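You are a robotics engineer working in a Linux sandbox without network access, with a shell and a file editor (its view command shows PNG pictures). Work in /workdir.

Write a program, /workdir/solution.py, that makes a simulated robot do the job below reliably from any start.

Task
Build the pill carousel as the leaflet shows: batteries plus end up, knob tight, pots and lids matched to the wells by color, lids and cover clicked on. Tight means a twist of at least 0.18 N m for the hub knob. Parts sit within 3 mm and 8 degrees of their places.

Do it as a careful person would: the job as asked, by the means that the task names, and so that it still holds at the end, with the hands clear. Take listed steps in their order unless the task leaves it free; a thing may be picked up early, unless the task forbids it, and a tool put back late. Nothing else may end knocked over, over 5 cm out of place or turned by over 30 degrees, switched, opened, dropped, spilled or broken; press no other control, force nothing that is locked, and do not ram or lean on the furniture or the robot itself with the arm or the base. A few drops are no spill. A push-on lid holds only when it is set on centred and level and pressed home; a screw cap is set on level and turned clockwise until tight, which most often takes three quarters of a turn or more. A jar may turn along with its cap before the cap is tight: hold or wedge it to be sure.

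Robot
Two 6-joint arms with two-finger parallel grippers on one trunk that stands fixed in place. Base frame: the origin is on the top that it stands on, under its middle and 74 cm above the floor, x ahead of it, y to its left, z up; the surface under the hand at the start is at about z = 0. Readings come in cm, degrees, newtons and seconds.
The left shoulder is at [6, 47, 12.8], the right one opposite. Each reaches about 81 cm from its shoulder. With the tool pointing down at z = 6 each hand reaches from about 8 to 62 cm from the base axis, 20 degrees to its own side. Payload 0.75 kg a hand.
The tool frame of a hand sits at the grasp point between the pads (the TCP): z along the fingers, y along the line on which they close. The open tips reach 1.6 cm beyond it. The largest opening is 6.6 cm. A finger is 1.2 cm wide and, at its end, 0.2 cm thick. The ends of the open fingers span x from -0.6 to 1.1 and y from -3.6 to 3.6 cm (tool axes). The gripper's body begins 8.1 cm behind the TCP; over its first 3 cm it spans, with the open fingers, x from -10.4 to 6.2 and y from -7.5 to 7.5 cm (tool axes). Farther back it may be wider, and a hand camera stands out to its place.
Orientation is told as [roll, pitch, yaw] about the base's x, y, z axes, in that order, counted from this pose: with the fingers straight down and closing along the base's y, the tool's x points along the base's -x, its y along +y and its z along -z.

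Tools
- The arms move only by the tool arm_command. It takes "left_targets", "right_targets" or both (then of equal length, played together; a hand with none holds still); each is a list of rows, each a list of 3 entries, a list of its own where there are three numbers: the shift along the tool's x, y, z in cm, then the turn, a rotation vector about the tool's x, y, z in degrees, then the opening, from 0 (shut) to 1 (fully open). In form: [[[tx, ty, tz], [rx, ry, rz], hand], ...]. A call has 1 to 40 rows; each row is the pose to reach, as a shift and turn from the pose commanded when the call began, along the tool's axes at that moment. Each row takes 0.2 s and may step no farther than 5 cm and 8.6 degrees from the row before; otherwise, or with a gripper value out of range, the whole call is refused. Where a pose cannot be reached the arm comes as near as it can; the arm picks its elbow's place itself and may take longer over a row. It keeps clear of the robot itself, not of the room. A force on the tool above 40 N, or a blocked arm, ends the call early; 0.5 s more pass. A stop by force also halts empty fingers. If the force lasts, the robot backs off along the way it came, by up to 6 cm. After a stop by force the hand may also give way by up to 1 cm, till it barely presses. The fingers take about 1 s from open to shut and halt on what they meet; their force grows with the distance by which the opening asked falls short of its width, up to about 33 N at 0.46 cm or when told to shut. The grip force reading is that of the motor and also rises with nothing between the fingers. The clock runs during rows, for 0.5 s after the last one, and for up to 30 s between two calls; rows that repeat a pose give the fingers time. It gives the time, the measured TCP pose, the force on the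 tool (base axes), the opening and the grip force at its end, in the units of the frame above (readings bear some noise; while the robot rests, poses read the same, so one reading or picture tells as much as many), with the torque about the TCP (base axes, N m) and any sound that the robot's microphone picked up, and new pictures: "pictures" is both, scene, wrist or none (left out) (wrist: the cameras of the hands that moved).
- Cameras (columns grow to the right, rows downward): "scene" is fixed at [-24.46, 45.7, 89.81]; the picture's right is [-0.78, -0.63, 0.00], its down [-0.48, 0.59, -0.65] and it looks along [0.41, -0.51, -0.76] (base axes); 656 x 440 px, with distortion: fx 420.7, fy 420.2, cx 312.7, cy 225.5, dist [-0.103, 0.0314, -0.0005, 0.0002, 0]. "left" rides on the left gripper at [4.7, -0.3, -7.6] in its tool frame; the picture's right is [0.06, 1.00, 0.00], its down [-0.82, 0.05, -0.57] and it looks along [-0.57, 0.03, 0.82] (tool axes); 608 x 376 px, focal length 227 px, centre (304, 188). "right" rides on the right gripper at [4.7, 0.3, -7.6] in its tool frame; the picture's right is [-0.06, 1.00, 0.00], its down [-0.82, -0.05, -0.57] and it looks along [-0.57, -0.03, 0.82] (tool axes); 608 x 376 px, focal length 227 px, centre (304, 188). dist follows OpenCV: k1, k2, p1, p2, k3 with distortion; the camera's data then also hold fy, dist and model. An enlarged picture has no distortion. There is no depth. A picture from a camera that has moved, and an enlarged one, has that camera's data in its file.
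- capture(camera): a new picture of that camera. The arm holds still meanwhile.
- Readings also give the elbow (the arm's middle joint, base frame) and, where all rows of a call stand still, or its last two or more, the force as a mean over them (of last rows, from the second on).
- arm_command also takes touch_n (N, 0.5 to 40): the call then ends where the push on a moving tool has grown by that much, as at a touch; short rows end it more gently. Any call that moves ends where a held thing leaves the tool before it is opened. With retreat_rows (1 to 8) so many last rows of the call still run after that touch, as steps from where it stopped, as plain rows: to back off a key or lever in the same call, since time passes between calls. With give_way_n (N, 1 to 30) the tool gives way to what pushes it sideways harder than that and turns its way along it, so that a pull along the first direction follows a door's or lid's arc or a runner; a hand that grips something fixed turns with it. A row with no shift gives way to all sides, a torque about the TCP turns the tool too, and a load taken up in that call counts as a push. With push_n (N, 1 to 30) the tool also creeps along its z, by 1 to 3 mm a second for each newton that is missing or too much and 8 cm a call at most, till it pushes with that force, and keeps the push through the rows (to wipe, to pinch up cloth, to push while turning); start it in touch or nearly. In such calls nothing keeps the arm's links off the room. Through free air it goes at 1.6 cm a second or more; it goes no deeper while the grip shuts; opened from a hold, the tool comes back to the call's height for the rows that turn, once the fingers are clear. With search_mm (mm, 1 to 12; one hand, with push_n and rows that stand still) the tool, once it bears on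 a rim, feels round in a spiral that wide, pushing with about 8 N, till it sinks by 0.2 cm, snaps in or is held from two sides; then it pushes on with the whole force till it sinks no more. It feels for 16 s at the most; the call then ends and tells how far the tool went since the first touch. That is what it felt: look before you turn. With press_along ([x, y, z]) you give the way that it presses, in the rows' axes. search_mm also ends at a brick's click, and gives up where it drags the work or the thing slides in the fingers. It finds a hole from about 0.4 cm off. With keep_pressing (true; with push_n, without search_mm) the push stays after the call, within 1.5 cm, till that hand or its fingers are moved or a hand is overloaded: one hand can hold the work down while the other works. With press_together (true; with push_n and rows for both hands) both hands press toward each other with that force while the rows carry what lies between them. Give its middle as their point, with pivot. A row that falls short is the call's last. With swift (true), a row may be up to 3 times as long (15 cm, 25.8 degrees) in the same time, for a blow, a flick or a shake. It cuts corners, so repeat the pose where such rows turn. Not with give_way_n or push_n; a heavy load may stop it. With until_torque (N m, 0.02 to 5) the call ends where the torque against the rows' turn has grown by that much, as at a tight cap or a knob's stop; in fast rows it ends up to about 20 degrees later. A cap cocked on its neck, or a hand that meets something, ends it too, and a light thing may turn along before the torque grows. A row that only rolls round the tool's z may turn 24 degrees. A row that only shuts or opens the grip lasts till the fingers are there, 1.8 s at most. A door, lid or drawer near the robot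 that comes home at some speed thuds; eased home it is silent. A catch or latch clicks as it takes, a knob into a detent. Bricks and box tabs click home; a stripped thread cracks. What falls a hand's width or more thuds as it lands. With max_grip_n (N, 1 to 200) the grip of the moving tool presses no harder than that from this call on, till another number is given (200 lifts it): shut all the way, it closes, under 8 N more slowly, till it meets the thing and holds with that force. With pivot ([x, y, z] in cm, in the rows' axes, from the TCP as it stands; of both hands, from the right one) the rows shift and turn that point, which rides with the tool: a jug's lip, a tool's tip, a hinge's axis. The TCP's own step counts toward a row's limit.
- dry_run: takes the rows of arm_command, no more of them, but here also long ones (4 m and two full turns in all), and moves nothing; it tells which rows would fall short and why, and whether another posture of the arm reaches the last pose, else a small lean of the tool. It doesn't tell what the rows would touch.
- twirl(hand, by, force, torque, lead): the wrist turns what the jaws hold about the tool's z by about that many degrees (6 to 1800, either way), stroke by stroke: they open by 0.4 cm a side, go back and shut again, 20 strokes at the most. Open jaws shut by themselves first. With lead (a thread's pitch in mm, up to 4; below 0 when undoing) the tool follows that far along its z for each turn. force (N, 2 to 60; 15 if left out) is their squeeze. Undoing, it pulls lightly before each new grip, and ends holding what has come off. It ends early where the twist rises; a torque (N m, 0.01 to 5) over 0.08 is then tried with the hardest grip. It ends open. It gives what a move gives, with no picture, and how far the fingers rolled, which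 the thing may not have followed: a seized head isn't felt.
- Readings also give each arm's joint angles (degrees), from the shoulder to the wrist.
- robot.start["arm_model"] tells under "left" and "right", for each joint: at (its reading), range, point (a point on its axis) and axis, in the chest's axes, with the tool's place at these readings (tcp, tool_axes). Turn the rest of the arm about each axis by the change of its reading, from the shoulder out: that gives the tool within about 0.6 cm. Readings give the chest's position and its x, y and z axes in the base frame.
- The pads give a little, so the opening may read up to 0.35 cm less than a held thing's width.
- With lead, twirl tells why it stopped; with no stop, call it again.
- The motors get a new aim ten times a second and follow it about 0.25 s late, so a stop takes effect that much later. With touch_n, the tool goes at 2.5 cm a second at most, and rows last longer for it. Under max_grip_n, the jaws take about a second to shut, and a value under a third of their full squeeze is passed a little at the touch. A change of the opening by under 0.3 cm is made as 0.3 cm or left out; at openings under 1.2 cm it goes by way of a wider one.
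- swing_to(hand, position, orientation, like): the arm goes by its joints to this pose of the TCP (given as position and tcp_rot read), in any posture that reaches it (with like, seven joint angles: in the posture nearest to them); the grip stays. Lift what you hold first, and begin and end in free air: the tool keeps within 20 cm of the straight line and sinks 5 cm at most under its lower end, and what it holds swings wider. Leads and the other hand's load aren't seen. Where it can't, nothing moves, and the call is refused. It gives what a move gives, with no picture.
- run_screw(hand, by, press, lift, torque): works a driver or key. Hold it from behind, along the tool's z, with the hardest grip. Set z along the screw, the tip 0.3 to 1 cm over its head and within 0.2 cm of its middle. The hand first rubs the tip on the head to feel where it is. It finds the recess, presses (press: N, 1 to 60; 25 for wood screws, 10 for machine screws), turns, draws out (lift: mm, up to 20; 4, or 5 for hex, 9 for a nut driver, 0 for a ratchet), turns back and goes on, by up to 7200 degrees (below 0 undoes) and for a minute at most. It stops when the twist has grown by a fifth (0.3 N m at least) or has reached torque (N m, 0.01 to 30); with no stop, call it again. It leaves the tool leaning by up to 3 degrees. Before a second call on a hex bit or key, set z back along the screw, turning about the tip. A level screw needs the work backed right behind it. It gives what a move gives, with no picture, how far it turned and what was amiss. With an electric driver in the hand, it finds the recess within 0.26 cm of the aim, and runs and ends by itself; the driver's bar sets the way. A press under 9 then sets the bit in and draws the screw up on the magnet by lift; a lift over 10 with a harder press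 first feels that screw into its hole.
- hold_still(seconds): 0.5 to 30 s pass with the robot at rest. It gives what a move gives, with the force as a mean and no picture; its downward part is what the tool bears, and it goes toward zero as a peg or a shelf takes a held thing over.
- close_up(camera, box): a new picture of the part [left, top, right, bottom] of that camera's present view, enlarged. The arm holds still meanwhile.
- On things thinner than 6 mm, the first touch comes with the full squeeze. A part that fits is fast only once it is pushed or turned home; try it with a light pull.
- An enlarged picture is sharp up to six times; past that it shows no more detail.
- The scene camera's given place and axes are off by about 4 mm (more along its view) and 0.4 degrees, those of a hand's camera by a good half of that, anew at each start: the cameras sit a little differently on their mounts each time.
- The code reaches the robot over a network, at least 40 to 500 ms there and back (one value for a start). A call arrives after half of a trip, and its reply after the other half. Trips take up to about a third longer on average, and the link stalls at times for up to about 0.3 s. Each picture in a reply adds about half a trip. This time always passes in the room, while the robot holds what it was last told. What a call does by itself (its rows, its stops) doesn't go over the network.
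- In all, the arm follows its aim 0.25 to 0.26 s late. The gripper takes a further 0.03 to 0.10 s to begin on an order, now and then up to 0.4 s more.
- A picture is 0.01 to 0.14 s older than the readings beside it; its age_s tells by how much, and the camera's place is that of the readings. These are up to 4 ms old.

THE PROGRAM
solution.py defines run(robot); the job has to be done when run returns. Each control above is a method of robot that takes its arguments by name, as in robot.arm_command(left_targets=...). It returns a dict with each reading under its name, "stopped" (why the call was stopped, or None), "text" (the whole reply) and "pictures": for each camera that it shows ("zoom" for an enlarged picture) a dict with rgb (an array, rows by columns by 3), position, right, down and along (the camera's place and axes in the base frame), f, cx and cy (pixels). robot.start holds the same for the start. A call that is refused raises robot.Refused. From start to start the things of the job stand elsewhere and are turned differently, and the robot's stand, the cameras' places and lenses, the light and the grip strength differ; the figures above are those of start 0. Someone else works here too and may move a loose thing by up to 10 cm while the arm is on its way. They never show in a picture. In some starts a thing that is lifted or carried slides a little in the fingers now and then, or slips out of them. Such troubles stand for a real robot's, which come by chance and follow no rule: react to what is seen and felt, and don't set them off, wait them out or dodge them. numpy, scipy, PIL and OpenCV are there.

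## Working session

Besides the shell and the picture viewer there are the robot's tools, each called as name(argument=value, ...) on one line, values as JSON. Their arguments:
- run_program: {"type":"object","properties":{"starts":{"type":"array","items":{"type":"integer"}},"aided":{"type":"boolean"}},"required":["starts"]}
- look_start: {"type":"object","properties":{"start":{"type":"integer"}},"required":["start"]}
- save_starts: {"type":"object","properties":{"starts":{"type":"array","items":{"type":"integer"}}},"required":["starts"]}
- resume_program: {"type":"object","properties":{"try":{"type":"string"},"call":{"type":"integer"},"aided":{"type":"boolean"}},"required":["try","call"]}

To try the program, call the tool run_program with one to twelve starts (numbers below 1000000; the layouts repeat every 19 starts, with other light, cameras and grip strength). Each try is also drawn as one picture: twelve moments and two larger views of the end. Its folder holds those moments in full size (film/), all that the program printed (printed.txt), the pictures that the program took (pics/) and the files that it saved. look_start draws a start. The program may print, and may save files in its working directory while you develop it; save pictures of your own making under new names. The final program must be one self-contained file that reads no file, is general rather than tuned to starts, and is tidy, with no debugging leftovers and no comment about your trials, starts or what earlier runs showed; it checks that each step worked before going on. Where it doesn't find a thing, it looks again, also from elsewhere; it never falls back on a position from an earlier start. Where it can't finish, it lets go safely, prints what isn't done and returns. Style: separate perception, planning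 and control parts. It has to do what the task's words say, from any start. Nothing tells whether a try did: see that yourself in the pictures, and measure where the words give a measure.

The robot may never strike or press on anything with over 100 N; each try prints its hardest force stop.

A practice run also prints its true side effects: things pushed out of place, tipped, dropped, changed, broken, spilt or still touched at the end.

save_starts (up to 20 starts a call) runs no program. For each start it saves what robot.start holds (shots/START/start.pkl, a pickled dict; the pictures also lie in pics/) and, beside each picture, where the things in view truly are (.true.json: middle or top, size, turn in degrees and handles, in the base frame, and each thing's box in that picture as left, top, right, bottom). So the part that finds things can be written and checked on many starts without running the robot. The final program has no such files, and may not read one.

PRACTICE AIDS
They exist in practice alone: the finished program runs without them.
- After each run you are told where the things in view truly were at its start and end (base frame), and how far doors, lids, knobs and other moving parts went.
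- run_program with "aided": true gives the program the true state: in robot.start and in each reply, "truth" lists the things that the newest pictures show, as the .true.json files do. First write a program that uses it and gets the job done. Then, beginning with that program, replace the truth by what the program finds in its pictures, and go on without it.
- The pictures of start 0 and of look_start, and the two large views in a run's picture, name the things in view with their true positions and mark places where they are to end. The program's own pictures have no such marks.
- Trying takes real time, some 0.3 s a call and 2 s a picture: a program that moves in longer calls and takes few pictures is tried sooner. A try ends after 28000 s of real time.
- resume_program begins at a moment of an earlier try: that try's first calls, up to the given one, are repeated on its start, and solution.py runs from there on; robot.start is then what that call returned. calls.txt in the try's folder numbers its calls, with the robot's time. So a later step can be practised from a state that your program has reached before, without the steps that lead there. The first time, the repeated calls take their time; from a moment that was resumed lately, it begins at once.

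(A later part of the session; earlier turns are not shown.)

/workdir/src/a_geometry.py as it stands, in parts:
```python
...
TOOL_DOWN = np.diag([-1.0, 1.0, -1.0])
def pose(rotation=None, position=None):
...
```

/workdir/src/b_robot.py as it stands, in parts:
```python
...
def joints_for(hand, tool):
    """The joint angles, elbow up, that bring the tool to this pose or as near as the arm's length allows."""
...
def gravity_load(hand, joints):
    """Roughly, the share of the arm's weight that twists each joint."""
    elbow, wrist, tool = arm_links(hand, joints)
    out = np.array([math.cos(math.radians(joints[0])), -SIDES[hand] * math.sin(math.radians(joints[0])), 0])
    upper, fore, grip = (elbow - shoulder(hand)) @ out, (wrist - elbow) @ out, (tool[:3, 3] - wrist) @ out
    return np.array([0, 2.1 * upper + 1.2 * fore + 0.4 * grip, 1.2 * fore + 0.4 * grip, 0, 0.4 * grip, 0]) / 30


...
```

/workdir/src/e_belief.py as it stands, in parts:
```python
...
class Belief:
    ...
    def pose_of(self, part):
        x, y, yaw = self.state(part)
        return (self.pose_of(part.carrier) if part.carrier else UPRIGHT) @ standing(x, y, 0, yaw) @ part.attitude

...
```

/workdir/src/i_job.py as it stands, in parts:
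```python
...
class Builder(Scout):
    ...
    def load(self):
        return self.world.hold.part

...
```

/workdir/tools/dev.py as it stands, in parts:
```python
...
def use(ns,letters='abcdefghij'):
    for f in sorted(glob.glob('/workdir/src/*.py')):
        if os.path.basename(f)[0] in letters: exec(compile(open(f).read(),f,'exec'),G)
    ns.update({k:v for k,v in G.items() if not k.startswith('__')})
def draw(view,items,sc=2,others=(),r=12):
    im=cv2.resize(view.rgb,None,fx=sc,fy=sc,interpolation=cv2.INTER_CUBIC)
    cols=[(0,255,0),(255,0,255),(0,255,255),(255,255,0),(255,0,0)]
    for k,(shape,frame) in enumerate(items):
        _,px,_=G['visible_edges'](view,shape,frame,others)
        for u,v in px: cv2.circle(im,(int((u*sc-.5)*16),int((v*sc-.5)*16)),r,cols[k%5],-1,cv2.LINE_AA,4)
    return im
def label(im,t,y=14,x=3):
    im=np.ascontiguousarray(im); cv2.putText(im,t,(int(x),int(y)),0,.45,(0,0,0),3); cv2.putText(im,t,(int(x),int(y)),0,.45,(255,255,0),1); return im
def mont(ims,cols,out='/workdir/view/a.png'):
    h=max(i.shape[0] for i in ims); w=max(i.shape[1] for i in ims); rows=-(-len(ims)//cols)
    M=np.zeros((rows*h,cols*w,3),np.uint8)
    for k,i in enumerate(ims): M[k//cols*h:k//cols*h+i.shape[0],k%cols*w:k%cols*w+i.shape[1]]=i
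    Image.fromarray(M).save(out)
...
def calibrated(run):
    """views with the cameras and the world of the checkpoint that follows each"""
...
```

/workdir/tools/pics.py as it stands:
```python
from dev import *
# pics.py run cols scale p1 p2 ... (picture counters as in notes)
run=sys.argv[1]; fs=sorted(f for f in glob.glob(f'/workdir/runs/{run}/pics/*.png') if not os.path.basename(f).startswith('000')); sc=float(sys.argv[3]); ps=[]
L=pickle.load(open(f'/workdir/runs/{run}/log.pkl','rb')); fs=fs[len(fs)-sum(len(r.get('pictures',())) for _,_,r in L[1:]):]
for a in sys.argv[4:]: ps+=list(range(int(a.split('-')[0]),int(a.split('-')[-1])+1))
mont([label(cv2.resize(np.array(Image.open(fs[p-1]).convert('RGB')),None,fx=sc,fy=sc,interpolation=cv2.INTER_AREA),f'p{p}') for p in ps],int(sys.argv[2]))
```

```bash
cd /workdir/tools && sed -n '/^\[165 p44/,/^\[179 p47/p' ../runs/017_start27/notes.txt | cut -c1-240 | grep -v "travel\|audit"; sed -n '/^\[152 p43.*MOVE/,/^\[176 p48/p' ../runs/017_start30/notes.txt | cut -c1-240 | grep -v "travel\|audit"; python pics.py 017_start27 3 0.7 45-47; cp ../view/a.png ../view/b.png; python pics.py 017_start30 3 0.7 44-49
```

```text
[165 p44 543s]    observe base right sup 0.00 0 miss [0. 0. 0.] [0. 0. 0.] sur inf now [ 34.45 -11.37 -90.87] tint [222.     0.12   0.34]
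[165 p44 543s]    observe cover right sup 0.00 0 miss [0. 0. 0.] [0. 0. 0.] sur inf now [  13.69    0.06 -179.92] tint None
[165 p44 544s]      verify firm 0.71 free 0.72
[165 p44 544s]    seated bushing sup 0.71 143 True [ 0.   -0.03 -0.09] 0.34
[165 p44 544s]    FITTED bushing [-0.12  0.03  0.  ] 60.27
[165 p44 544s] CHECKPOINT 165 wheel
[165 p44 545s] MOVE wheel left cost 3.27 lean 28.00 twist 10.64 3.17 play 0.90 0.90 stop None
[168 p45 551s]    observe wheel left sup 0.75 1153 miss [ 0.11 -0.15 -0.06] [ 0.22 -0.29  0.12] sur 1.21 now [ 40.52  14.3  -62.8 ] tint [15.    0.04  0.7 ]
[169 p45 554s]    slide off [-0.07  0.07 -0.14] F [-0.4, 0.5, -4.1]
[169 p45 554s]    line up 0 [-0.06  0.06]
[170 p45 555s]    slide off [ 0.02  0.05 -0.05] F [0.9, -1.7, -2.5]
[171 p45 556s]    gripped wheel gap 3.15 32.90 off [ 0.04 -0.06 -0.02]
[173 p46 562s]      verify firm 0.62 free 0.61
[173 p46 562s]    in hand wheel sup 0.62 778 firm pos [1.14 0.06 3.14] moved [-0.04  0.05  0.15] [-0.3  -0.51  0.01] tint [0.   0.06 0.28]
[173 p46 562s]    observe base left sup 0.00 0 miss [0. 0. 0.] [0. 0. 0.] sur inf now [ 34.46 -11.39 -90.89] tint None
[173 p46 562s]    observe bushing left sup 0.00 0 miss [0. 0. 0.] [0. 0. 0.] sur inf now [-0.12  0.03 60.27] tint None
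[177 p47 572s]    observe base right sup 0.63 213 miss [ 0.05 -0.07 -0.04] [ 0.94 -0.66 -0.71] sur 1.13 now [ 34.51 -11.46 -91.3 ] tint [220.     0.15   0.32]
[177 p47 572s] MISHAP the base was not where it had been 
[179 p47 576s]    slide off [0.08 0.   0.03] F [3.2, 1.5, 0.5]
[152 p43 413s] MOVE knob left cost 0.03 lean 0.00 twist 0.36 4.26 play 0.90 0.90 stop None
[154 p44 417s]    observe knob left sup 0.69 98 miss [-0.04  0.05 -0.  ] [ 0.01 -0.15 -0.  ] sur 0.13 now [21.26 38.08 -0.01] tint [210.     0.04   0.18]
[155 p44 418s]    slide off [-0.03  0.1   0.01] F [-0.4, -0.6, -1.1]
[155 p44 418s]    line up 0 [-0.03  0.11]
[156 p44 420s]    line up 1 [-0.01  0.1 ]
[157 p44 421s]    slide off [-0.03  0.06 -0.06] F [-3.3, 1.5, -1.7]
[158 p44 422s]    gripped knob gap 3.28 27.30 off [ 0.05  0.07 -0.04]
[160 p45 428s]      verify firm 0.53 free 0.60
[160 p45 428s]    in hand knob sup 0.60 240 SLID pos [-0.03 -0.01  1.95] moved [-0.03 -0.01 -0.11] [-0.38 -6.25 -0.01] tint [225.     0.08   0.1 ]
[160 p45 428s] MISHAP the knob has slid in the fingers 
[162 p45 431s]    slide off [-0.02  0.06  0.16] F [-0.5, 1.9, -1.6]
[162 p45 432s] MOVE knob left cost 0.44 lean 6.32 twist False 0.04 play 0.00 0.90 stop [25.5 36. ]
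[164 p46 436s]      verify firm 0.63 free 0.63
[164 p46 436s]    in hand knob sup 0.63 222 firm pos [-0.03 -0.01  1.97] moved [0.   0.   0.02] [-0.17  0.24 -0.02] tint [260.     0.04   0.15]
[165 p46 439s]    slide off [0.11 0.   0.19] F [2.7, -1.2, 7.4]
[168 p46 443s]    slide off [ 0.04 -0.06 -0.04] F [1.8, -2.4, -0.9]
[168 p46 444s] MOVE knob left cost 0.03 lean 0.00 twist -0.20 4.26 play 0.90 0.90 stop None
[170 p47 446s]    observe knob left sup 0.69 97 miss [ 0.08 -0.05 -0.05] [ 0.09 -0.26 -0.  ] sur 0.31 now [25.68 35.96  0.53] tint [252.     0.05   0.21]
[171 p47 447s]    slide off [ 0.06  0.05 -0.05] F [2.1, 1.2, -2.3]
[171 p47 447s]    line up 0 [0.08 0.03]
[172 p47 448s]    slide off [ 0.04  0.07 -0.06] F [2.4, -2.0, -2.2]
[173 p47 449s]    gripped knob gap 3.28 26.90 off [ 0.05  0.08 -0.06]
[175 p48 457s]      verify firm 0.53 free 0.61
[175 p48 457s]    in hand knob sup 0.61 241 SLID pos [-0.   -0.01  1.95] moved [ 0.   -0.01 -0.09] [-0.53 -6.09 -0.  ] tint [240.     0.16   0.12]
[175 p48 457s] MISHAP the knob has slid in the fingers 
[177 p48 461s]    slide off [-0.04  0.08  0.17] F [-0.6, 1.1, -1.4]
[177 p48 461s] MOVE knob left cost 0.46 lean 6.17 twist False -0.07 play 0.00 0.90 stop [25.5 36. ]
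[179 p49 465s]      verify firm 0.66 free 0.66
[179 p49 465s]    in hand knob sup 0.66 226 firm pos [ 0.   -0.01  1.96] moved [0.   0.   0.02] [-0.03  0.23 -0.  ] tint [276.     0.05   0.19]
[180 p49 468s]    slide off [ 0.14 -0.05  0.21] F [-1.5, 1.0, 6.1]
[183 p49 472s]    slide off [ 0.2  -0.03  0.03] F [0.1, -0.3, 0.4]
[183 p49 472s] MOVE knob left cost 0.03 lean 0.00 twist -0.21 4.26 play 0.90 0.90 stop None
[185 p50 475s]    observe knob left sup 0.67 97 miss [ 0.06 -0.03 -0.03] [-0.02 -0.24 -0.  ] sur 0.20 now [25.73 35.9   0.44] tint [270.     0.04   0.19]
[186 p50 476s]    slide off [ 0.15 -0.03 -0.02] F [5.5, -2.0, -1.6]
[186 p50 476s]    line up 0 [ 0.16 -0.04]
[187 p50 478s]    line up 1 [-0.09  0.09]
[188 p50 480s]    line up 2 [-0.    0.06]
[189 p50 481s]    slide off [-0.    0.   -0.01] F [0.5, -1.8, -2.9]
[190 p50 483s]    gripped knob gap 3.28 26.60 off [-0.06  0.11 -0.  ]
[192 p51 490s]      verify firm 0.53 free 0.62
[192 p51 490s]    in hand knob sup 0.62 245 SLID pos [-0.07 -0.01  2.  ] moved [ 0.06 -0.01 -0.1 ] [-0.41 -5.83  0.01] tint [280.     0.12   0.1 ]
[192 p51 490s] MISHAP the knob has slid in the fingers 
[194 p51 494s]    slide off [ 0.03 -0.    0.18] F [-0.9, 2.1, -1.0]
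[194 p51 494s] MOVE knob left cost 0.25 lean 6.22 twist False -0.19 play 0.00 0.90 stop [25.5 36. ]
[196 p52 499s]      verify firm 0.63 free 0.63
[196 p52 499s]    in hand knob sup 0.63 238 firm pos [-0.06 -0.01  2.01] moved [0.   0.   0.01] [-0.12  0.04 -0.01] tint [330.     0.02   0.18]
[197 p52 501s]    slide off [ 0.06 -0.06  0.18] F [-1.4, 0.9, 8.9]
[200 p52 504s]    slide off [ 0.04 -0.03  0.12] F [0.0, -2.4, -1.0]
[200 p52 505s] MOVE knob left cost 0.03 lean 0.00 twist 0.04 4.26 play 0.90 0.90 stop None
[202 p53 507s]    observe knob left sup 0.69 98 miss [ 0.06 -0.04 -0.02] [ 0.14 -0.3  -0.  ] sur 0.21 now [25.64 35.89  0.56] tint [20.    0.05  0.25]
[203 p53 508s]    slide off [-0.05  0.06  0.04] F [0.6, 1.8, -1.8]
[203 p53 508s]    line up 0 [-0.07  0.08]
[204 p53 510s]    line up 1 [-0.1  -0.01]
[205 p53 511s]    slide off [0.11 0.02 0.03] F [5.7, -2.4, -1.9]
[206 p53 511s]    gripped knob gap 3.28 27.00 off [ 0.08 -0.01  0.03]
[208 p54 520s]      verify firm 0.54 free 0.62
[208 p54 520s]    in hand knob sup 0.62 242 SLID pos [ 0.1  -0.01  2.03] moved [ 0.02 -0.01 -0.1 ] [-0.41 -6.   -0.02] tint [250.     0.12   0.1 ]
[208 p54 520s] MISHAP the knob has slid in the fingers 
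[210 p54 524s]    slide off [ 0.06 -0.02  0.13] F [1.2, -1.9, -0.9]
[210 p54 525s] MOVE knob left cost 0.21 lean 6.00 twist False -0.23 play 0.00 0.90 stop [25.5 36. ]
[212 p55 531s]      verify firm 0.64 free 0.64
[212 p55 531s]    in hand knob sup 0.64 219 firm pos [ 0.1  -0.01  2.04] moved [0.   0.   0.02] [-0.11  0.27 -0.02] tint [280.     0.05   0.13]
[213 p55 534s]    slide off [-0.01 -0.11  0.22] F [-4.7, 1.6, 7.8]
[216 p55 537s]    slide off [ 0.03 -0.01  0.03] F [-1.1, -0.2, -0.9]
[216 p55 538s] MOVE knob left cost 0.03 lean 0.00 twist 0.44 4.26 play 0.90 0.90 stop None
[218 p56 540s]    observe knob left sup 0.69 97 miss [ 0.08 -0.02 -0.05] [ 0.02 -0.23 -0.  ] sur 0.30 now [25.58 35.86  0.76] tint [240.     0.05   0.23]
[219 p56 542s]    slide off [ 0.05 -0.02 -0.  ] F [4.3, -2.5, -2.4]
[219 p56 542s]    line up 0 [ 0.05 -0.02]
[220 p56 544s]    slide off [-0.03  0.15 -0.05] F [0.8, 0.1, -0.8]
[221 p56 545s]    gripped knob gap 3.28 27.20 off [ 0.01  0.15 -0.04]
[223 p57 552s]      verify firm 0.53 free 0.60
[223 p57 552s]    in hand knob sup 0.60 234 SLID pos [-0.08 -0.01  1.96] moved [-0.   -0.01 -0.1 ] [-0.56 -6.15 -0.04] tint [226.67   0.15   0.12]
[223 p57 552s] MISHAP the knob has slid in the fingers 
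[225 p57 555s]    slide off [ 0.07 -0.09  0.11] F [4.3, -4.9, 1.0]
[225 p57 555s] MOVE knob left cost 0.41 lean 6.34 twist False -0.24 play 0.00 0.90 stop [25.5 36. ]
[227 p58 560s]      verify firm 0.63 free 0.63
[227 p58 560s]    in hand knob sup 0.63 225 firm pos [-0.08 -0.01  1.97] moved [-0.    0.    0.02] [-0.06  0.13 -0.01] tint [220.     0.07   0.18]
[228 p58 562s]    slide off [0.07 0.06 0.21] F [-5.6, 3.0, 7.7]
[231 p58 565s]    slide off [ 0.06 -0.02  0.05] F [2.3, -0.9, -0.5]
[231 p58 566s] MOVE knob left cost 0.03 lean 0.00 twist -0.24 4.26 play 0.90 0.90 stop None
[233 p59 568s]    observe knob left sup 0.69 97 miss [ 0.07 -0.03 -0.03] [ 0.06 -0.19 -0.  ] sur 0.21 now [25.64 36.04  0.59] tint [240.     0.03   0.18]
[234 p59 570s]    slide off [-0.15  0.21 -0.09] F [0.1, 1.8, -1.7]
[234 p59 570s]    line up 0 [-0.12  0.19]
[235 p59 571s]    line up 1 [-0.04 -0.01]
[236 p59 573s]    slide off [ 0.05  0.06 -0.02] F [2.4, -1.4, -2.9]
[237 p59 574s]    gripped knob gap 3.28 26.90 off [ 0.01  0.01 -0.01]
[239 p60 581s]      verify firm 0.50 free 0.60
[239 p60 581s]    in hand knob sup 0.60 243 SLID pos [-0.01 -0.01  2.  ] moved [-0.01 -0.01 -0.1 ] [-0.66 -6.07 -0.05] tint [220.     0.12   0.1 ]
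[239 p60 581s] MISHAP the knob has slid in the fingers 
[241 p60 584s]    slide off [ 0.06 -0.05  0.11] F [3.9, -4.9, 1.5]
[241 p60 585s] MOVE knob left cost 0.33 lean 6.29 twist False -0.18 play 0.00 0.90 stop [25.5 36. ]
[243 p61 588s]      verify firm 0.63 free 0.63
[243 p61 588s]    in hand knob sup 0.63 225 firm pos [-0.01 -0.    2.01] moved [0.   0.   0.02] [-0.07  0.21 -0.  ] tint [255.     0.05   0.16]
[244 p61 591s]    slide off [0.1  0.07 0.2 ] F [-0.6, -0.6, 5.7]
[247 p61 593s]    slide off [0.01 0.02 0.01] F [-3.8, 3.6, -1.0]
[247 p61 594s] MOVE knob left cost 0.03 lean 0.00 twist -0.29 4.26 play 0.90 0.90 stop None
[249 p62 596s]    observe knob left sup 0.67 97 miss [ 0.08 -0.05 -0.04] [ 0.08 -0.37 -0.  ] sur 0.29 now [25.67 36.03  0.58] tint [240.     0.03   0.21]
[250 p62 598s]    slide off [-0.13  0.15  0.  ] F [-1.7, 0.7, -2.0]
[250 p62 598s]    line up 0 [-0.14  0.16]
[251 p62 600s]    line up 1 [ 0.07 -0.01]
[252 p62 601s]    slide off [-0.17  0.11 -0.02] F [-4.1, 1.1, -1.0]
[253 p62 602s]    gripped knob gap 3.28 26.80 off [-0.16  0.13 -0.02]
[255 p63 609s]      verify firm 0.50 free 0.59
[255 p63 609s]    in hand knob sup 0.59 239 SLID pos [-0.24 -0.    1.98] moved [-0.02 -0.   -0.1 ] [-0.39 -6.15  0.01] tint [250.     0.1    0.12]
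[255 p63 609s] MISHAP the knob has slid in the fingers 
[257 p63 612s]    slide off [ 0.03 -0.14  0.1 ] F [5.1, -6.7, 2.6]
[257 p63 612s] MOVE knob left cost 0.22 lean 6.55 twist False -0.19 play 0.00 0.90 stop [25.5 36. ]
[259 p64 617s]      verify firm 0.61 free 0.62
[259 p64 617s]    in hand knob sup 0.61 220 firm pos [-0.24 -0.    2.  ] moved [-0.01  0.    0.01] [-0.14  0.1  -0.02] tint [240.     0.02   0.18]
[260 p64 619s]    slide off [0.  0.  0.2] F [0.5, 0.3, 5.3]
[263 p64 622s]    slide off [-0.03 -0.   -0.02] F [1.6, -1.3, 0.1]
[263 p64 622s] Traceback (most recent call last):
  File "solution.py", line 2050, in _main
    job.build()
    ~~~~~~~~~^^
  File "solution.py", line 2018, in build
    self.install(part, seat)
    ~~~~~~~~~~~~^^^^^^^^^^^^
  File "solution.py", line 1976, in install
    raise Trouble(f'the {part} could not be fitted')
<run_path>.Trouble: the knob could not be fitted

[264 p64 625s] END cpu 96.37
```

View /workdir/view/b.png

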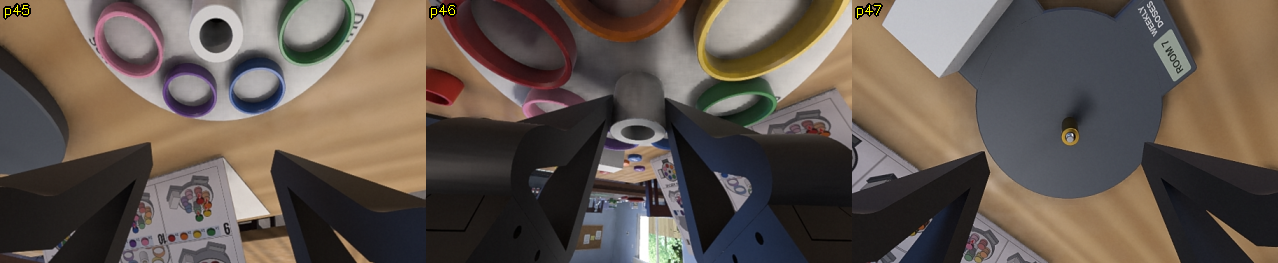

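View /workdir/view/a.png

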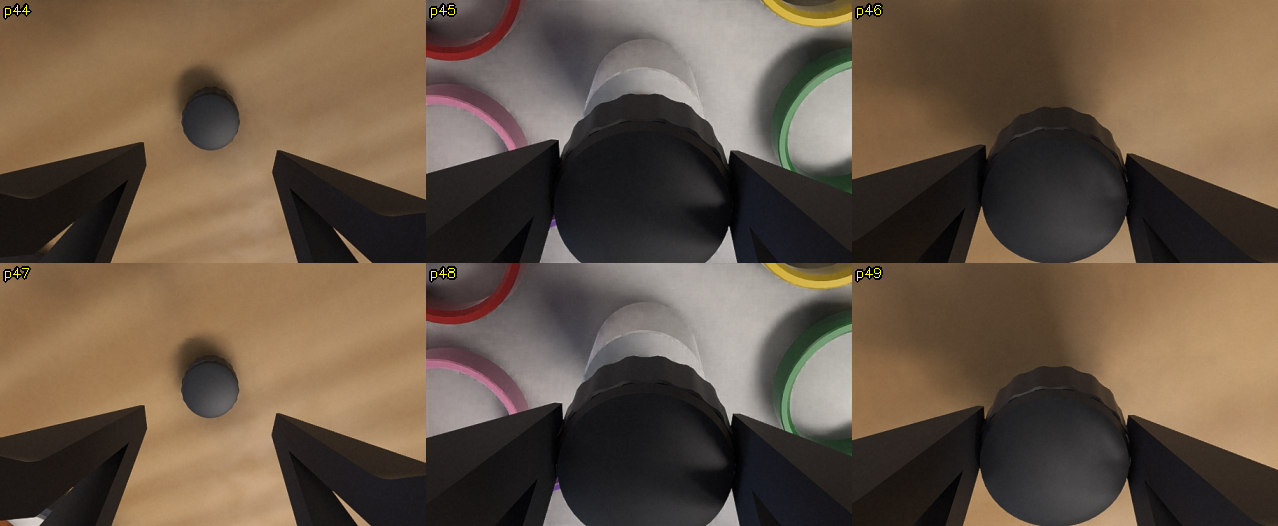

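```bash
cd /workdir/tools && N=../runs/017_start35/notes.txt; grep -B4 -A8 "MISHAP" $N | grep -v "travel\|audit\|CHECKP\|slide off\|line up" | cut -c1-230; python pics.py 017_start35 3 0.7 25 44 53 54 128 129
```

```text
[61 p24 268s] MOVE battery left cost 0.55 lean 0.00 twist -6.10 30.74 play 0.90 0.90 stop None
[63 p25 272s]    observe battery left sup 0.24 127 miss [ 0.02  0.76 -0.39] [-0.42  0.02  0.  ] sur inf now [11.39 32.45 -0.85] tint [169.85   0.58   0.44]
[63 p25 272s] MISHAP the battery is not where it was 
[64 p25 274s] SEARCH battery [11.39 32.45]
[67 p26 278s]    cand battery left merit 0.35 0.35 106 [26.72 34.14  1.27] -0.07 [27.27  0.4   0.22] False
[67 p26 285s]    cand battery left merit 0.53 0.53 105 [11.29 35.95  0.99] -86.74 [18.62  0.25  0.45] True
[67 p26 285s]    cand battery left merit 0.50 0.50 101 [11.56 31.11  1.21] 93.43 [187.42   0.46   0.38] False
[69 p27 292s]    cand battery left merit 0.38 0.38 85 [26.69 33.14  0.83] 0.01 [21.43  0.43  0.19] False
--
[148 p43 466s]    gripped wheel gap 3.05 27.90 off [-0.16 -0.05 -0.15]
[150 p44 475s]      verify firm 0.62 free 0.62
[150 p44 475s]    in hand wheel sup 0.62 874 firm pos [ 0.14 -0.11  3.98] moved [ 0.09 -0.11  0.63] [0.11 0.5  0.08] tint [20.    0.12  0.69]
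[150 p44 475s] MISHAP the wheel has slid in the fingers 
[152 p44 479s] MOVE wheel left cost 0.25 lean 0.40 twist False 38.24 play 0.00 0.90 stop None
[154 p45 483s]      verify firm 0.63 free 0.63
[154 p45 483s]    in hand wheel sup 0.63 874 firm pos [ 0.14 -0.11  3.99] moved [ 0.09 -0.1   0.63] [0.11 0.52 0.07] tint [24.    0.11  0.71]
[154 p45 484s]    observe base left sup 0.94 32 miss [ 0.08  0.09 -0.01] [ 0.03 -0.1   0.  ] sur 0.30 now [ 29.47  15.16 -90.24] tint [324.     0.04   0.46]
[154 p45 484s]    observe bushing left sup 0.59 18 miss [ 0.1  -0.1  -0.01] [-0.08 -0.07  0.  ] sur inf now [ -0.    -0.05 104.56] tint [38.95  0.62  0.72]
--
[245 p53 710s] MOVE green pot left cost 0.26 lean 0.00 twist 3.98 29.63 play 0.90 0.90 stop None
[248 p54 717s]    observe green pot left sup 0.06 136 miss [ 0.49 -0.48  0.01] [ 0.04  0.04 -0.  ] sur inf now [15.26  4.6  16.32] tint [29.82  0.5   0.65]
[248 p54 717s] MISHAP the green pot is not where it was 
[249 p54 719s] SEARCH green pot [15.26  4.6 ]
[252 p55 722s]    cand pot left merit 0.76 0.76 81 [18.39 -0.34 -0.01] 0.00 [104.     0.52   0.34] True
[252 p55 722s]    cand pot left merit 0.38 0.47 35 [29.67 -5.77  0.14] 0.00 [46.25  0.76  0.83] True
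[252 p55 722s] found green pot [18.4  -0.38 -0.01] sup 0.76 [104.     0.52   0.34]
[252 p55 724s] MOVE green pot left cost 1.05 lean 0.00 twist -59.47 29.63 play 0.60 0.90 stop None
--
[652 p128 1664s]    dip moved [-0.02 -0.53 -0.3   0.09  0.27 -0.03]
[653 p128 1665s]    gripped blue lid gap 0.00 19.60 off [0.19 0.04 0.8 ]
[653 p128 1665s] MISHAP the fingers missed the blue lid heard: snap
[655 p128 1667s] SEARCH blue lid [44.14 -9.03]
[658 p129 1673s]    cand lid right merit 0.81 0.81 97 [44.29 -8.63  0.17] -0.01 [226.9    0.37   0.75] True
[658 p129 1673s] found blue lid [44.33 -8.59 -0.02] sup 0.81 [226.9    0.37   0.75]
[658 p129 1676s] MOVE blue lid right cost 4.89 lean 0.00 twist 119.74 -4.14 play 0.90 0.90 stop [15.  0.]
[660 p130 1682s]    observe blue lid right sup 0.61 157 miss [0.09 0.26 0.05] [ 0.82  2.42 -0.  ] sur 1.06 now [44.43 -8.36 -0.1 ] tint [218.18   0.68   0.63]
```

View /workdir/view/a.png

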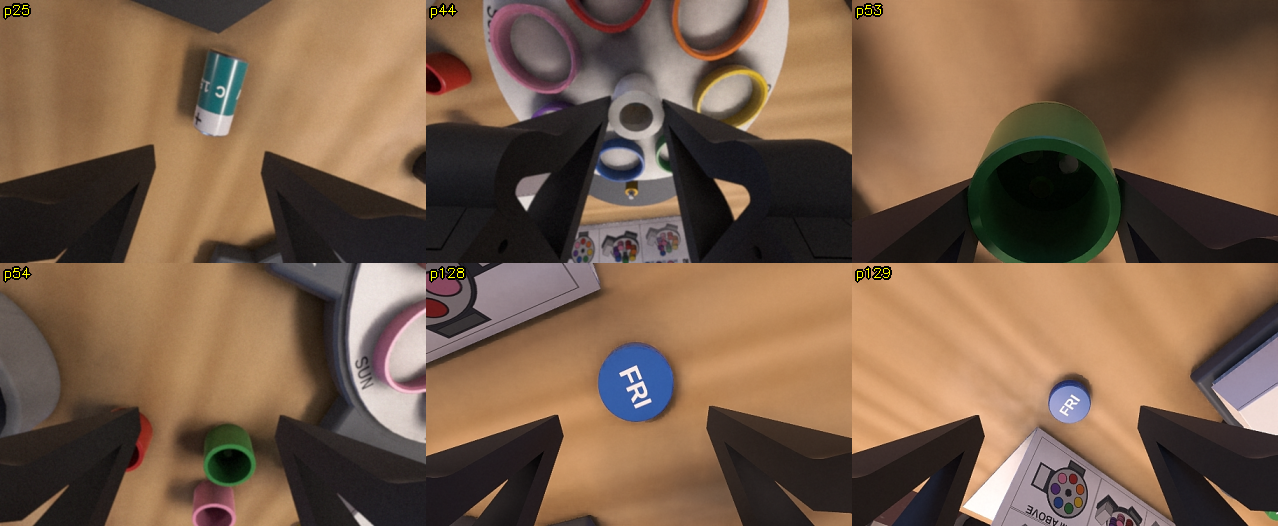

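```bash
cd /workdir/tools && N=../runs/017_start35/notes.txt; sed -n '/MOVE blue lid/,/SEARCH blue/p' $N | cut -c1-230 | head -16; grep "cand leaflet\|found leaflet" ../runs/017_*/notes.txt | cut -c1-200; grep "found battery\|cand battery" $N | cut -c1-200 | head -20; grep -c . $N; grep "press\|ENTRY.*lid\|HOME cover\|FITTED cover" $N | cut -c1-140
```

```text
[646 p127 1651s] MOVE blue lid right cost 4.81 lean 0.00 twist 119.88 -4.14 play 0.90 0.90 stop [15.  0.]
[647 p127 1655s]    travel left miss [ 0.47 -0.25  0.15 -0.08 -0.16  0.61] bias [ 0.    0.15 -0.08  0.    0.09  0.  ]
[648 p127 1658s]    travel right miss [-0.08 -0.15  0.11  0.13 -0.09  0.1 ] bias [ 0.    0.14  0.03  0.   -0.04  0.  ]
[649 p128 1659s]    observe blue lid right sup 0.62 156 miss [0.17 0.17 0.04] [0.93 2.87 0.01] sur 1.21 now [44.14 -9.03  0.13] tint [218.48   0.68   0.65]
[650 p128 1662s]    slide off [0.04 0.02 0.04] F [5.2, 5.2, -0.2]
[650 p128 1662s]    line up 0 [0.04 0.02]
[651 p128 1663s]    slide off [-0.05 -0.13 -0.27] F [10.6, 10.6, -2.2]
[652 p128 1664s]    dip moved [-0.02 -0.53 -0.3   0.09  0.27 -0.03]
[653 p128 1665s]    gripped blue lid gap 0.00 19.60 off [0.19 0.04 0.8 ]
[653 p128 1665s] MISHAP the fingers missed the blue lid heard: snap
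[655 p128 1667s]    slide off [0.04 0.05 0.51] F [-9.0, -8.7, -2.2]
[655 p128 1667s] SEARCH blue lid [44.14 -9.03]
[658 p129 1676s] MOVE blue lid right cost 4.89 lean 0.00 twist 119.74 -4.14 play 0.90 0.90 stop [15.  0.]
[659 p129 1681s]    travel right miss [-0.15  0.18 -0.25 -0.09  0.06  0.27] bias [ 0.    0.07  0.1   0.   -0.09  0.  ]
[660 p130 1682s]    observe blue lid right sup 0.61 157 miss [0.09 0.26 0.05] [ 0.82  2.42 -0.  ] sur 1.06 now [44.43 -8.36 -0.1 ] tint [218.18   0.68   0.63]
[661 p130 1683s]    slide off [ 0.01 -0.16 -0.21] F [1.3, 2.7, -1.4]
../runs/017_start24/notes.txt:[44 p20 59s]    cand leaflet scene merit 0.67 0.67 188 [54.04 -2.34  1.08] 1.15 [244.     0.12   0.48] True
../runs/017_start24/notes.txt:[44 p20 59s]    cand leaflet scene merit 0.54 0.54 184 [55.43 -5.08 -0.15] 2.92 [243.     0.11   0.69] True
../runs/017_start24/notes.txt:[44 p20 59s]    cand leaflet scene merit 0.51 0.51 188 [54.57 -0.29  0.63] -3.50 [249.47   0.11   0.68] True
../runs/017_start24/notes.txt:[44 p20 59s] found leaflet [54.92 -3.17  1.15] sup 0.67 [244.     0.12   0.48]
../runs/017_start27/notes.txt:[44 p20 56s]    cand leaflet scene merit 0.91 0.91 200 [ 52.93 -12.13   1.54] 0.23 [240.     0.09   0.55] True
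../runs/017_start27/notes.txt:[44 p20 56s]    cand leaflet scene merit 0.79 0.79 198 [ 53.22 -13.17   1.23] 1.88 [258.     0.08   0.47] True
../runs/017_start27/notes.txt:[44 p20 56s]    cand leaflet scene merit 0.92 0.92 202 [ 52.8  -11.99   1.67] 0.31 [325.26   0.15   0.49] True
../runs/017_start27/notes.txt:[44 p20 56s] found leaflet [ 53.8  -10.94   0.31] sup 0.92 [325.26   0.15   0.49]
../runs/017_start30/notes.txt:[44 p20 56s]    cand leaflet scene merit 0.94 0.94 192 [52.78  8.61  0.44] -0.09 [270.     0.05   0.44] True
../runs/017_start30/notes.txt:[44 p20 56s]    cand leaflet scene merit 0.94 0.94 192 [52.71  8.68  0.53] -0.03 [324.     0.04   0.44] True
../runs/017_start30/notes.txt:[44 p20 56s]    cand leaflet scene merit 0.94 0.94 192 [52.65  8.77  0.63] 0.03 [351.43   0.06   0.45] True
../runs/017_start30/notes.txt:[44 p20 56s] found leaflet [52.6  12.    0.03] sup 0.94 [351.43   0.06   0.45]
../runs/017_start35/notes.txt:[44 p20 64s]    cand leaflet scene merit 0.93 0.93 196 [47.46 12.52  0.9 ] -0.42 [350.     0.11   0.44] True
../runs/017_start35/notes.txt:[44 p20 64s]    cand leaflet scene merit 0.55 0.55 186 [47.58  2.09  0.57] 0.98 [3.33 0.15 0.48] True
../runs/017_start35/notes.txt:[44 p20 64s] found leaflet [47.92 12.   -0.42] sup 0.93 [350.     0.11   0.44]
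[44 p20 196s]    cand battery left merit 0.66 0.66 78 [ 7.99 19.66  0.1 ] -0.00 [24.32  0.28  0.51] True
[44 p20 196s]    cand battery left merit 0.58 0.58 79 [11.56 32.45 -0.29] -0.01 [189.23   0.21   0.47] True
[44 p20 197s]    cand battery left merit 0.63 0.63 69 [ 7.98 19.49 -0.24] -0.00 [18.18  0.25  0.51] True
[44 p20 197s]    cand battery left merit 0.43 0.43 81 [ 9.94 34.64 -0.08] 0.00 [48.21  0.38  0.29] False
[44 p20 205s]    cand battery right merit 0.36 0.36 62 [ 57.39 -56.62   0.07] -0.01 [2.86 0.45 0.18] False
[44 p20 206s]    cand battery right merit 0.38 0.38 78 [ 26.14 -69.78  -0.09] -0.00 [16.55  0.48  0.24] False
[44 p20 210s]    cand battery right merit 0.37 0.37 51 [ 42.76 -12.34   0.12] 0.00 [226.88   0.36   0.69] False
[44 p20 210s] found battery [ 8.   19.67 -0.11] sup 0.66 [24.32  0.28  0.51]
[44 p20 210s] found battery [11.4  32.45 -0.65] sup 0.58 [189.23   0.21   0.47]
[67 p26 278s]    cand battery left merit 0.35 0.35 106 [26.72 34.14  1.27] -0.07 [27.27  0.4   0.22] False
[67 p26 285s]    cand battery left merit 0.53 0.53 105 [11.29 35.95  0.99] -86.74 [18.62  0.25  0.45] True
[67 p26 285s]    cand battery left merit 0.50 0.50 101 [11.56 31.11  1.21] 93.43 [187.42   0.46   0.38] False
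[69 p27 292s]    cand battery left merit 0.38 0.38 85 [26.69 33.14  0.83] 0.01 [21.43  0.43  0.19] False
[69 p27 299s]    cand battery left merit 0.52 0.52 103 [11.4  35.81  1.05] -85.98 [23.48  0.18  0.51] True
[69 p27 300s]    cand battery left merit 0.56 0.56 99 [11.77 31.07  0.72] 93.61 [184.29   0.52   0.42] False
[69 p27 300s]    cand battery left merit 0.42 0.42 102 [11.62 32.54  1.02] 93.91 [30.    0.46  0.59] False
[71 p28 313s]    cand battery left merit 0.56 0.56 105 [11.47 36.2   1.15] -86.56 [18.    0.15  0.76] True
[71 p28 313s]    cand battery left merit 0.47 0.47 98 [11.79 31.37  1.31] 93.48 [178.1    0.57   0.43] False
[71 p28 313s]    cand battery left merit 0.43 0.43 94 [11.64 32.9   0.97] 93.90 [29.58  0.5   0.55] False
[71 p28 313s] found battery [ 11.49  36.2  -86.6 ] sup 0.56 [18.    0.15  0.76]
1035
[115 p37 405s]    HOME cover [ 0.04 -0.01  0.23]
[119 p38 411s]    FITTED cover [0.02 0.01 0.  ] -0.05
[123 p38 416s]    press 12 z [29.58  1.64  7.62] F [3.5, -7.0, 16.4] 
[124 p38 417s]    press 17 z [29.57  1.67  7.51] F [1.4, -4.9, 23.0] heard: snap
[182 p50 557s]    press 2 z [29.49 15.14  6.79] F [1.7, -2.4, 4.0] 
[449 p96 1208s]    ENTRY green lid 0.55 -0.43 [35.26 17.9   5.72] F [2.5, -2.6, -0.4] stretch 44.02 
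[457 p97 1221s]    press 12 z [35.21 18.    6.47] F [1.1, -2.3, 15.2] 
[458 p97 1225s]    press 17 z [35.14 17.97  6.36] F [4.6, -3.3, 21.5] heard: snap
[484 p102 1288s]    ENTRY yellow lid 0.55 -0.56 [30.86 21.3   5.59] F [-1.3, 0.8, -0.2] stretch 39.03 
[492 p103 1301s]    press 12 z [30.88 21.35  6.48] F [2.8, -0.8, 16.9] 
[493 p103 1304s]    press 17 z [30.88 21.37  6.37] F [2.3, -1.9, 22.6] heard: snap
[521 p108 1362s]    ENTRY orange lid 0.55 -0.55 [25.52 20.15  5.6 ] F [-1.6, 2.1, -2.0] stretch 36.57 
[529 p109 1375s]    press 12 z [25.57 20.22  6.44] F [2.2, -2.0, 16.1] 
[530 p109 1378s]    press 17 z [25.57 20.24  6.33] F [2.0, -3.3, 22.2] heard: snap
[560 p114 1448s]    ENTRY red lid 0.55 -0.63 [22.88 15.22  5.52] F [-0.4, -2.6, -1.4] stretch 39.34 
[568 p115 1461s]    press 12 z [22.99 15.18  6.39] F [0.3, -1.4, 17.5] 
[569 p115 1464s]    press 17 z [23.01 15.21  6.28] F [0.4, -3.5, 22.8] heard: snap
[597 p120 1532s]    ENTRY pink lid 0.55 -0.66 [25.35 10.13  5.49] F [-0.6, 0.6, 0.0] stretch 44.56 
[605 p121 1547s]    press 12 z [25.42 10.15  6.34] F [-3.0, 3.1, 15.5] 
[606 p121 1550s]    press 17 z [25.45 10.14  6.26] F [-2.4, 5.0, 18.9] heard: snap
[634 p126 1624s]    ENTRY purple lid 0.55 -0.34 [30.85  8.89  5.81] F [0.2, -0.3, -0.2] stretch 47.90 
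[643 p127 1640s]    press 12 z [30.8   8.97  6.38] F [-1.1, 3.7, 13.1] 
[644 p127 1644s]    press 17 z [30.83  8.95  6.27] F [-0.7, 0.1, 19.4] heard: snap
[682 p134 1734s]    ENTRY blue lid 0.55 -0.60 [35.08 12.35  5.55] F [-1.0, -0.6, -2.1] stretch 47.93 
[691 p135 1752s]    press 12 z [35.14 12.24  6.39] F [-3.0, 3.0, 16.2] 
[692 p135 1756s]    press 17 z [35.15 12.29  6.3 ] F [2.1, -2.6, 21.5] heard: snap
```

```bash
cd /workdir/tools && cat > d5.py <<'EOF'
from dev import *
use(globals())
V=calibrated(sys.argv[1]); ims=[]
for p in map(int,sys.argv[4:]):
    v=V[p-1]; W=v.world; its=[(q.kind.shape,W.pose_of(q)) for q in W.parts if q.state!='lost' and (sys.argv[3]=='all' or q.kind.name in sys.argv[3])]
    ims.append(label(draw(v,its,float(sys.argv[2]),r=16),f'p{p}'))
mont(ims,2 if float(sys.argv[2])>.75 else 3)
EOF
python d5.py 017_start35 1 leaflet 1 11 128 129
```

```text
(no output)
```

View /workdir/view/a.png

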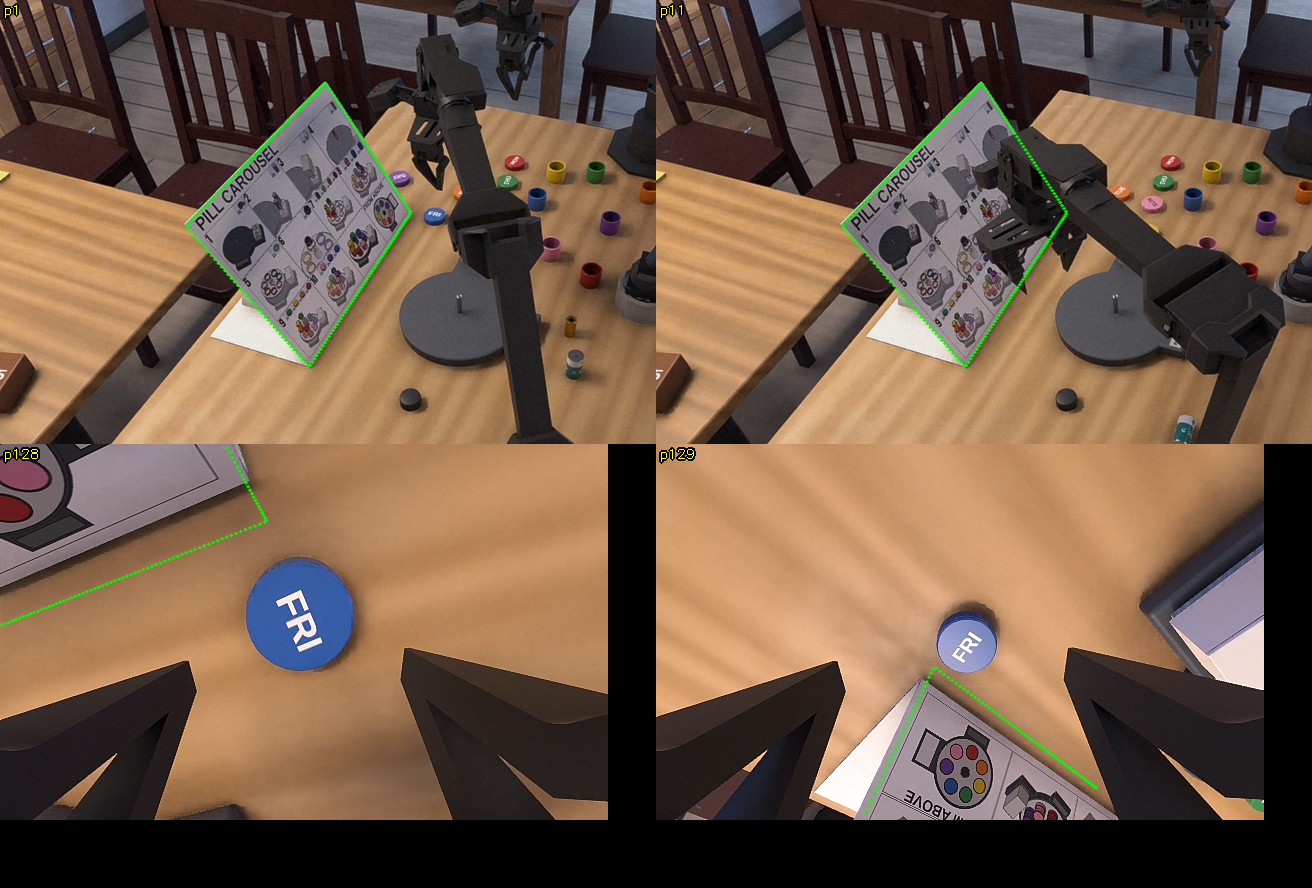

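```bash
cd /workdir/tools && N=../runs/017_start35/notes.txt; sed -n '/^\[71 p28.*found/,/CHECKPOINT.*cover/p' $N | grep -v "travel\|audit\|verify\|slide off\|line up" | cut -c1-220; python pics.py 017_start35 4 0.52 26-34; cat > dips.py <<'EOF'
from dev import *
use(globals())
rows=[]
for run in sorted(glob.glob('/workdir/runs/01[5-9]*')+glob.glob('/workdir/runs/02*')):
    L=pickle.load(open(run+'/log.pkl','rb'))
    for l in open(run+'/notes.txt'):
        if ' dip moved' in l:
            n=int(l[1:].split()[0]); e=np.array(l.split('moved [')[1].split(']')[0].split(),float); k=L[n][1]; h='left' if 'left_targets' in k else 'right'
            prev=next(L[j][2] for j in range(n-1,-1,-1) if h+'_position' in L[j][2]); P=lambda r:joints_for(h,pose(Rotation.from_euler('xyz',r[h+'_tcp_rot'],degrees=True).as_matrix()@TOOL_DOWN,r[h+'_position']))
            q0,q1=P(prev),P(L[n][2]); rows.append((q1[1]-e[1]-q0[1],e[1],e[2],gravity_load(h,q1)[1]))
R=np.array(rows)
for name,m in (('down',R[:,0]>0),('up',R[:,0]<0)): print(name,m.sum(),'J2 err',R[m,1].mean(),R[m,1].std(),'J3',R[m,2].mean(),R[m,2].std())
print(R[R[:,0]<0])
EOF
python dips.py
```

```text
[71 p28 313s] found battery [ 11.49  36.2  -86.6 ] sup 0.56 [18.    0.15  0.76]
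[71 p28 313s] MOVE battery left cost 0.53 lean 60.00 twist -17.86 62.36 play 0.90 0.90 stop [18.  28.5]
[73 p29 318s]    observe battery left sup 0.54 126 miss [-0.19 -0.04 -0.46] [0.7  0.05 0.74] sur 2.06 now [ 11.32  36.09 -86.1 ] tint [22.11  0.22  0.67]
[76 p29 322s]    gripped battery gap 2.46 27.50 off [-0.03 -0.03 -0.03]
[78 p30 331s]    in hand battery sup 0.57 193 firm pos [ 2.91 -0.15  3.  ] moved [-0.02 -0.16  0.17] [ 0.02  0.42 -0.01] tint [32.73  0.56  0.15]
[82 p30 338s] MOVE battery left cost 0.25 lean 0.00 twist 0.07 30.73 play 0.90 0.90 stop None
[84 p31 342s]    observe battery left sup 0.61 133 miss [-0.35  0.14  0.12] [0.19 0.11 0.  ] sur 0.78 now [17.62 28.51  2.77] tint [24.83  0.2   0.57]
[87 p31 346s]    gripped battery gap 2.46 28.10 off [0.07 0.1  0.06]
[87 p31 347s]    tight route -0.18
[89 p32 353s]    in hand battery sup 0.66 247 firm pos [ 0.13 -0.16  4.76] moved [-0.   -0.15  0.01] [-0.19  0.06  0.01] tint [16.36  0.09  0.5 ]
[89 p32 354s]    observe base left sup 0.73 289 miss [ 0.   -0.24 -0.38] [-1.32  0.2   0.06] sur 3.58 now [ 29.45  15.14 -89.94] tint None
[91 p33 357s]    in hand battery sup 0.57 239 firm pos [ 0.05 -0.11  4.74] moved [ 0.01 -0.15 -0.  ] [-0.28  0.2  -0.01] tint [10.91  0.08  0.52]
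[91 p33 357s]    observe base left sup 0.77 322 miss [0.01 0.07 0.01] [-0.08  0.53 -0.11] sur 1.02 now [ 29.47  15.19 -89.94] tint None
[94 p33 364s]    dip moved [ 0.05  0.16  0.05  0.04 -0.15  0.04]
[94 p33 364s]    ENTRY battery 0.55 -0.72 [31.32  1.57  3.67] F [1.0, -2.0, -1.5] stretch 54.76 
[95 p33 365s]    HOME battery [-0.02  0.   -0.11]
[99 p34 370s]    observe base left sup 0.72 384 miss [ 0.   -0.01 -0.09] [-0.54  0.37 -0.09] sur 1.28 now [ 29.48  15.2  -89.95] tint [285.     0.04   0.43]
[99 p34 370s]    seated battery sup 0.66 141 True [-0.09  0.01 -0.07] 0.44
[99 p34 371s]    FITTED battery [ 0.03 -0.08  0.  ] 119.85
[99 p34 371s] CHECKPOINT 99 cover
down 108 J2 err -0.08398148148148149 0.2544090458691032 J3 -0.05620370370370371 0.2690852735300225
up 57 J2 err 0.11491228070175438 0.2686556708843258 J3 0.06631578947368422 0.30492237481525236
[[-0.22 -0.13 -0.36  2.88]
 [-0.32  0.18 -0.52  2.96]
 [-0.26 -0.21 -0.    2.96]
 [-0.41  0.02  0.19  2.96]
 [-0.22  0.03 -0.16  2.77]
 [-0.28 -0.01 -0.69  2.76]
 [-0.29  0.16  0.04  2.99]
 [-0.41  0.19 -0.04  2.46]
 [-0.77 -0.39  0.07  2.42]
 [-0.77  0.11 -0.34  2.44]
 [-0.75 -0.02 -0.12  2.44]
 [-0.76 -0.23  0.13  2.44]
 [-0.74 -0.01 -0.03  2.46]
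 [-0.73  0.57  0.26  2.61]
 [-0.45  0.5  -0.16  2.61]
 [-0.66  0.61  0.07  2.61]
 [-0.46  0.51 -0.07  2.62]
 [-0.69  0.64  0.07  2.62]
 [-0.29  0.26 -0.02  2.72]
 [-0.57  0.28  0.46  2.73]
 [-0.24  0.01  0.37  2.9 ]
 [-0.4   0.22  0.27  2.85]
 [-0.41  0.36  0.07  2.85]
 [-0.46  0.41  0.08  2.85]
 [-0.44  0.12  0.54  2.84]
 [-0.44  0.34  0.15  2.85]
 [-0.41  0.43 -0.07  2.94]
 [-0.24  0.17  0.11  2.95]
 [-0.46  0.1   0.59  2.95]
 [-0.23  0.14  0.14  2.93]
 [-0.47  0.11  0.6   2.93]
 [-0.47 -0.28  1.23  2.95]
 [-0.26  0.02  0.4   2.96]
 [-0.49  0.26  0.37  2.96]
 [-0.25  0.3  -0.26  2.96]
 [-0.5   0.09  0.68  2.96]
 [-0.23  0.24 -0.38  2.96]
 [-0.43  0.4   0.04  2.97]
 [-0.38  0.41 -0.06  2.95]
 [-0.36  0.26  0.17  2.96]
 [-0.44  0.36  0.13  2.87]
 [-0.67  0.58  0.14  2.87]
 [-0.2  -0.22  0.11  2.68]
 [-0.44 -0.07  0.02  0.62]
 [-0.32 -0.42 -0.26  3.01]
 [-0.54 -0.13 -0.08  1.89]
 [-0.33  0.14  0.03  2.24]
 [-0.24 -0.16 -0.01  2.97]
 [-0.31  0.03  0.25  2.79]
 [-0.33 -0.04  0.11  2.52]
 [-0.29 -0.21  0.05  1.79]
 [-0.31 -0.25  0.09  1.58]
 [-0.34  0.03 -0.04  2.54]
 [-0.39  0.36 -0.11  1.73]
 [-0.28  0.05 -0.01  2.09]
 [-0.35 -0.14 -0.16  3.11]
 [-0.29 -0.53 -0.3   2.88]]
```

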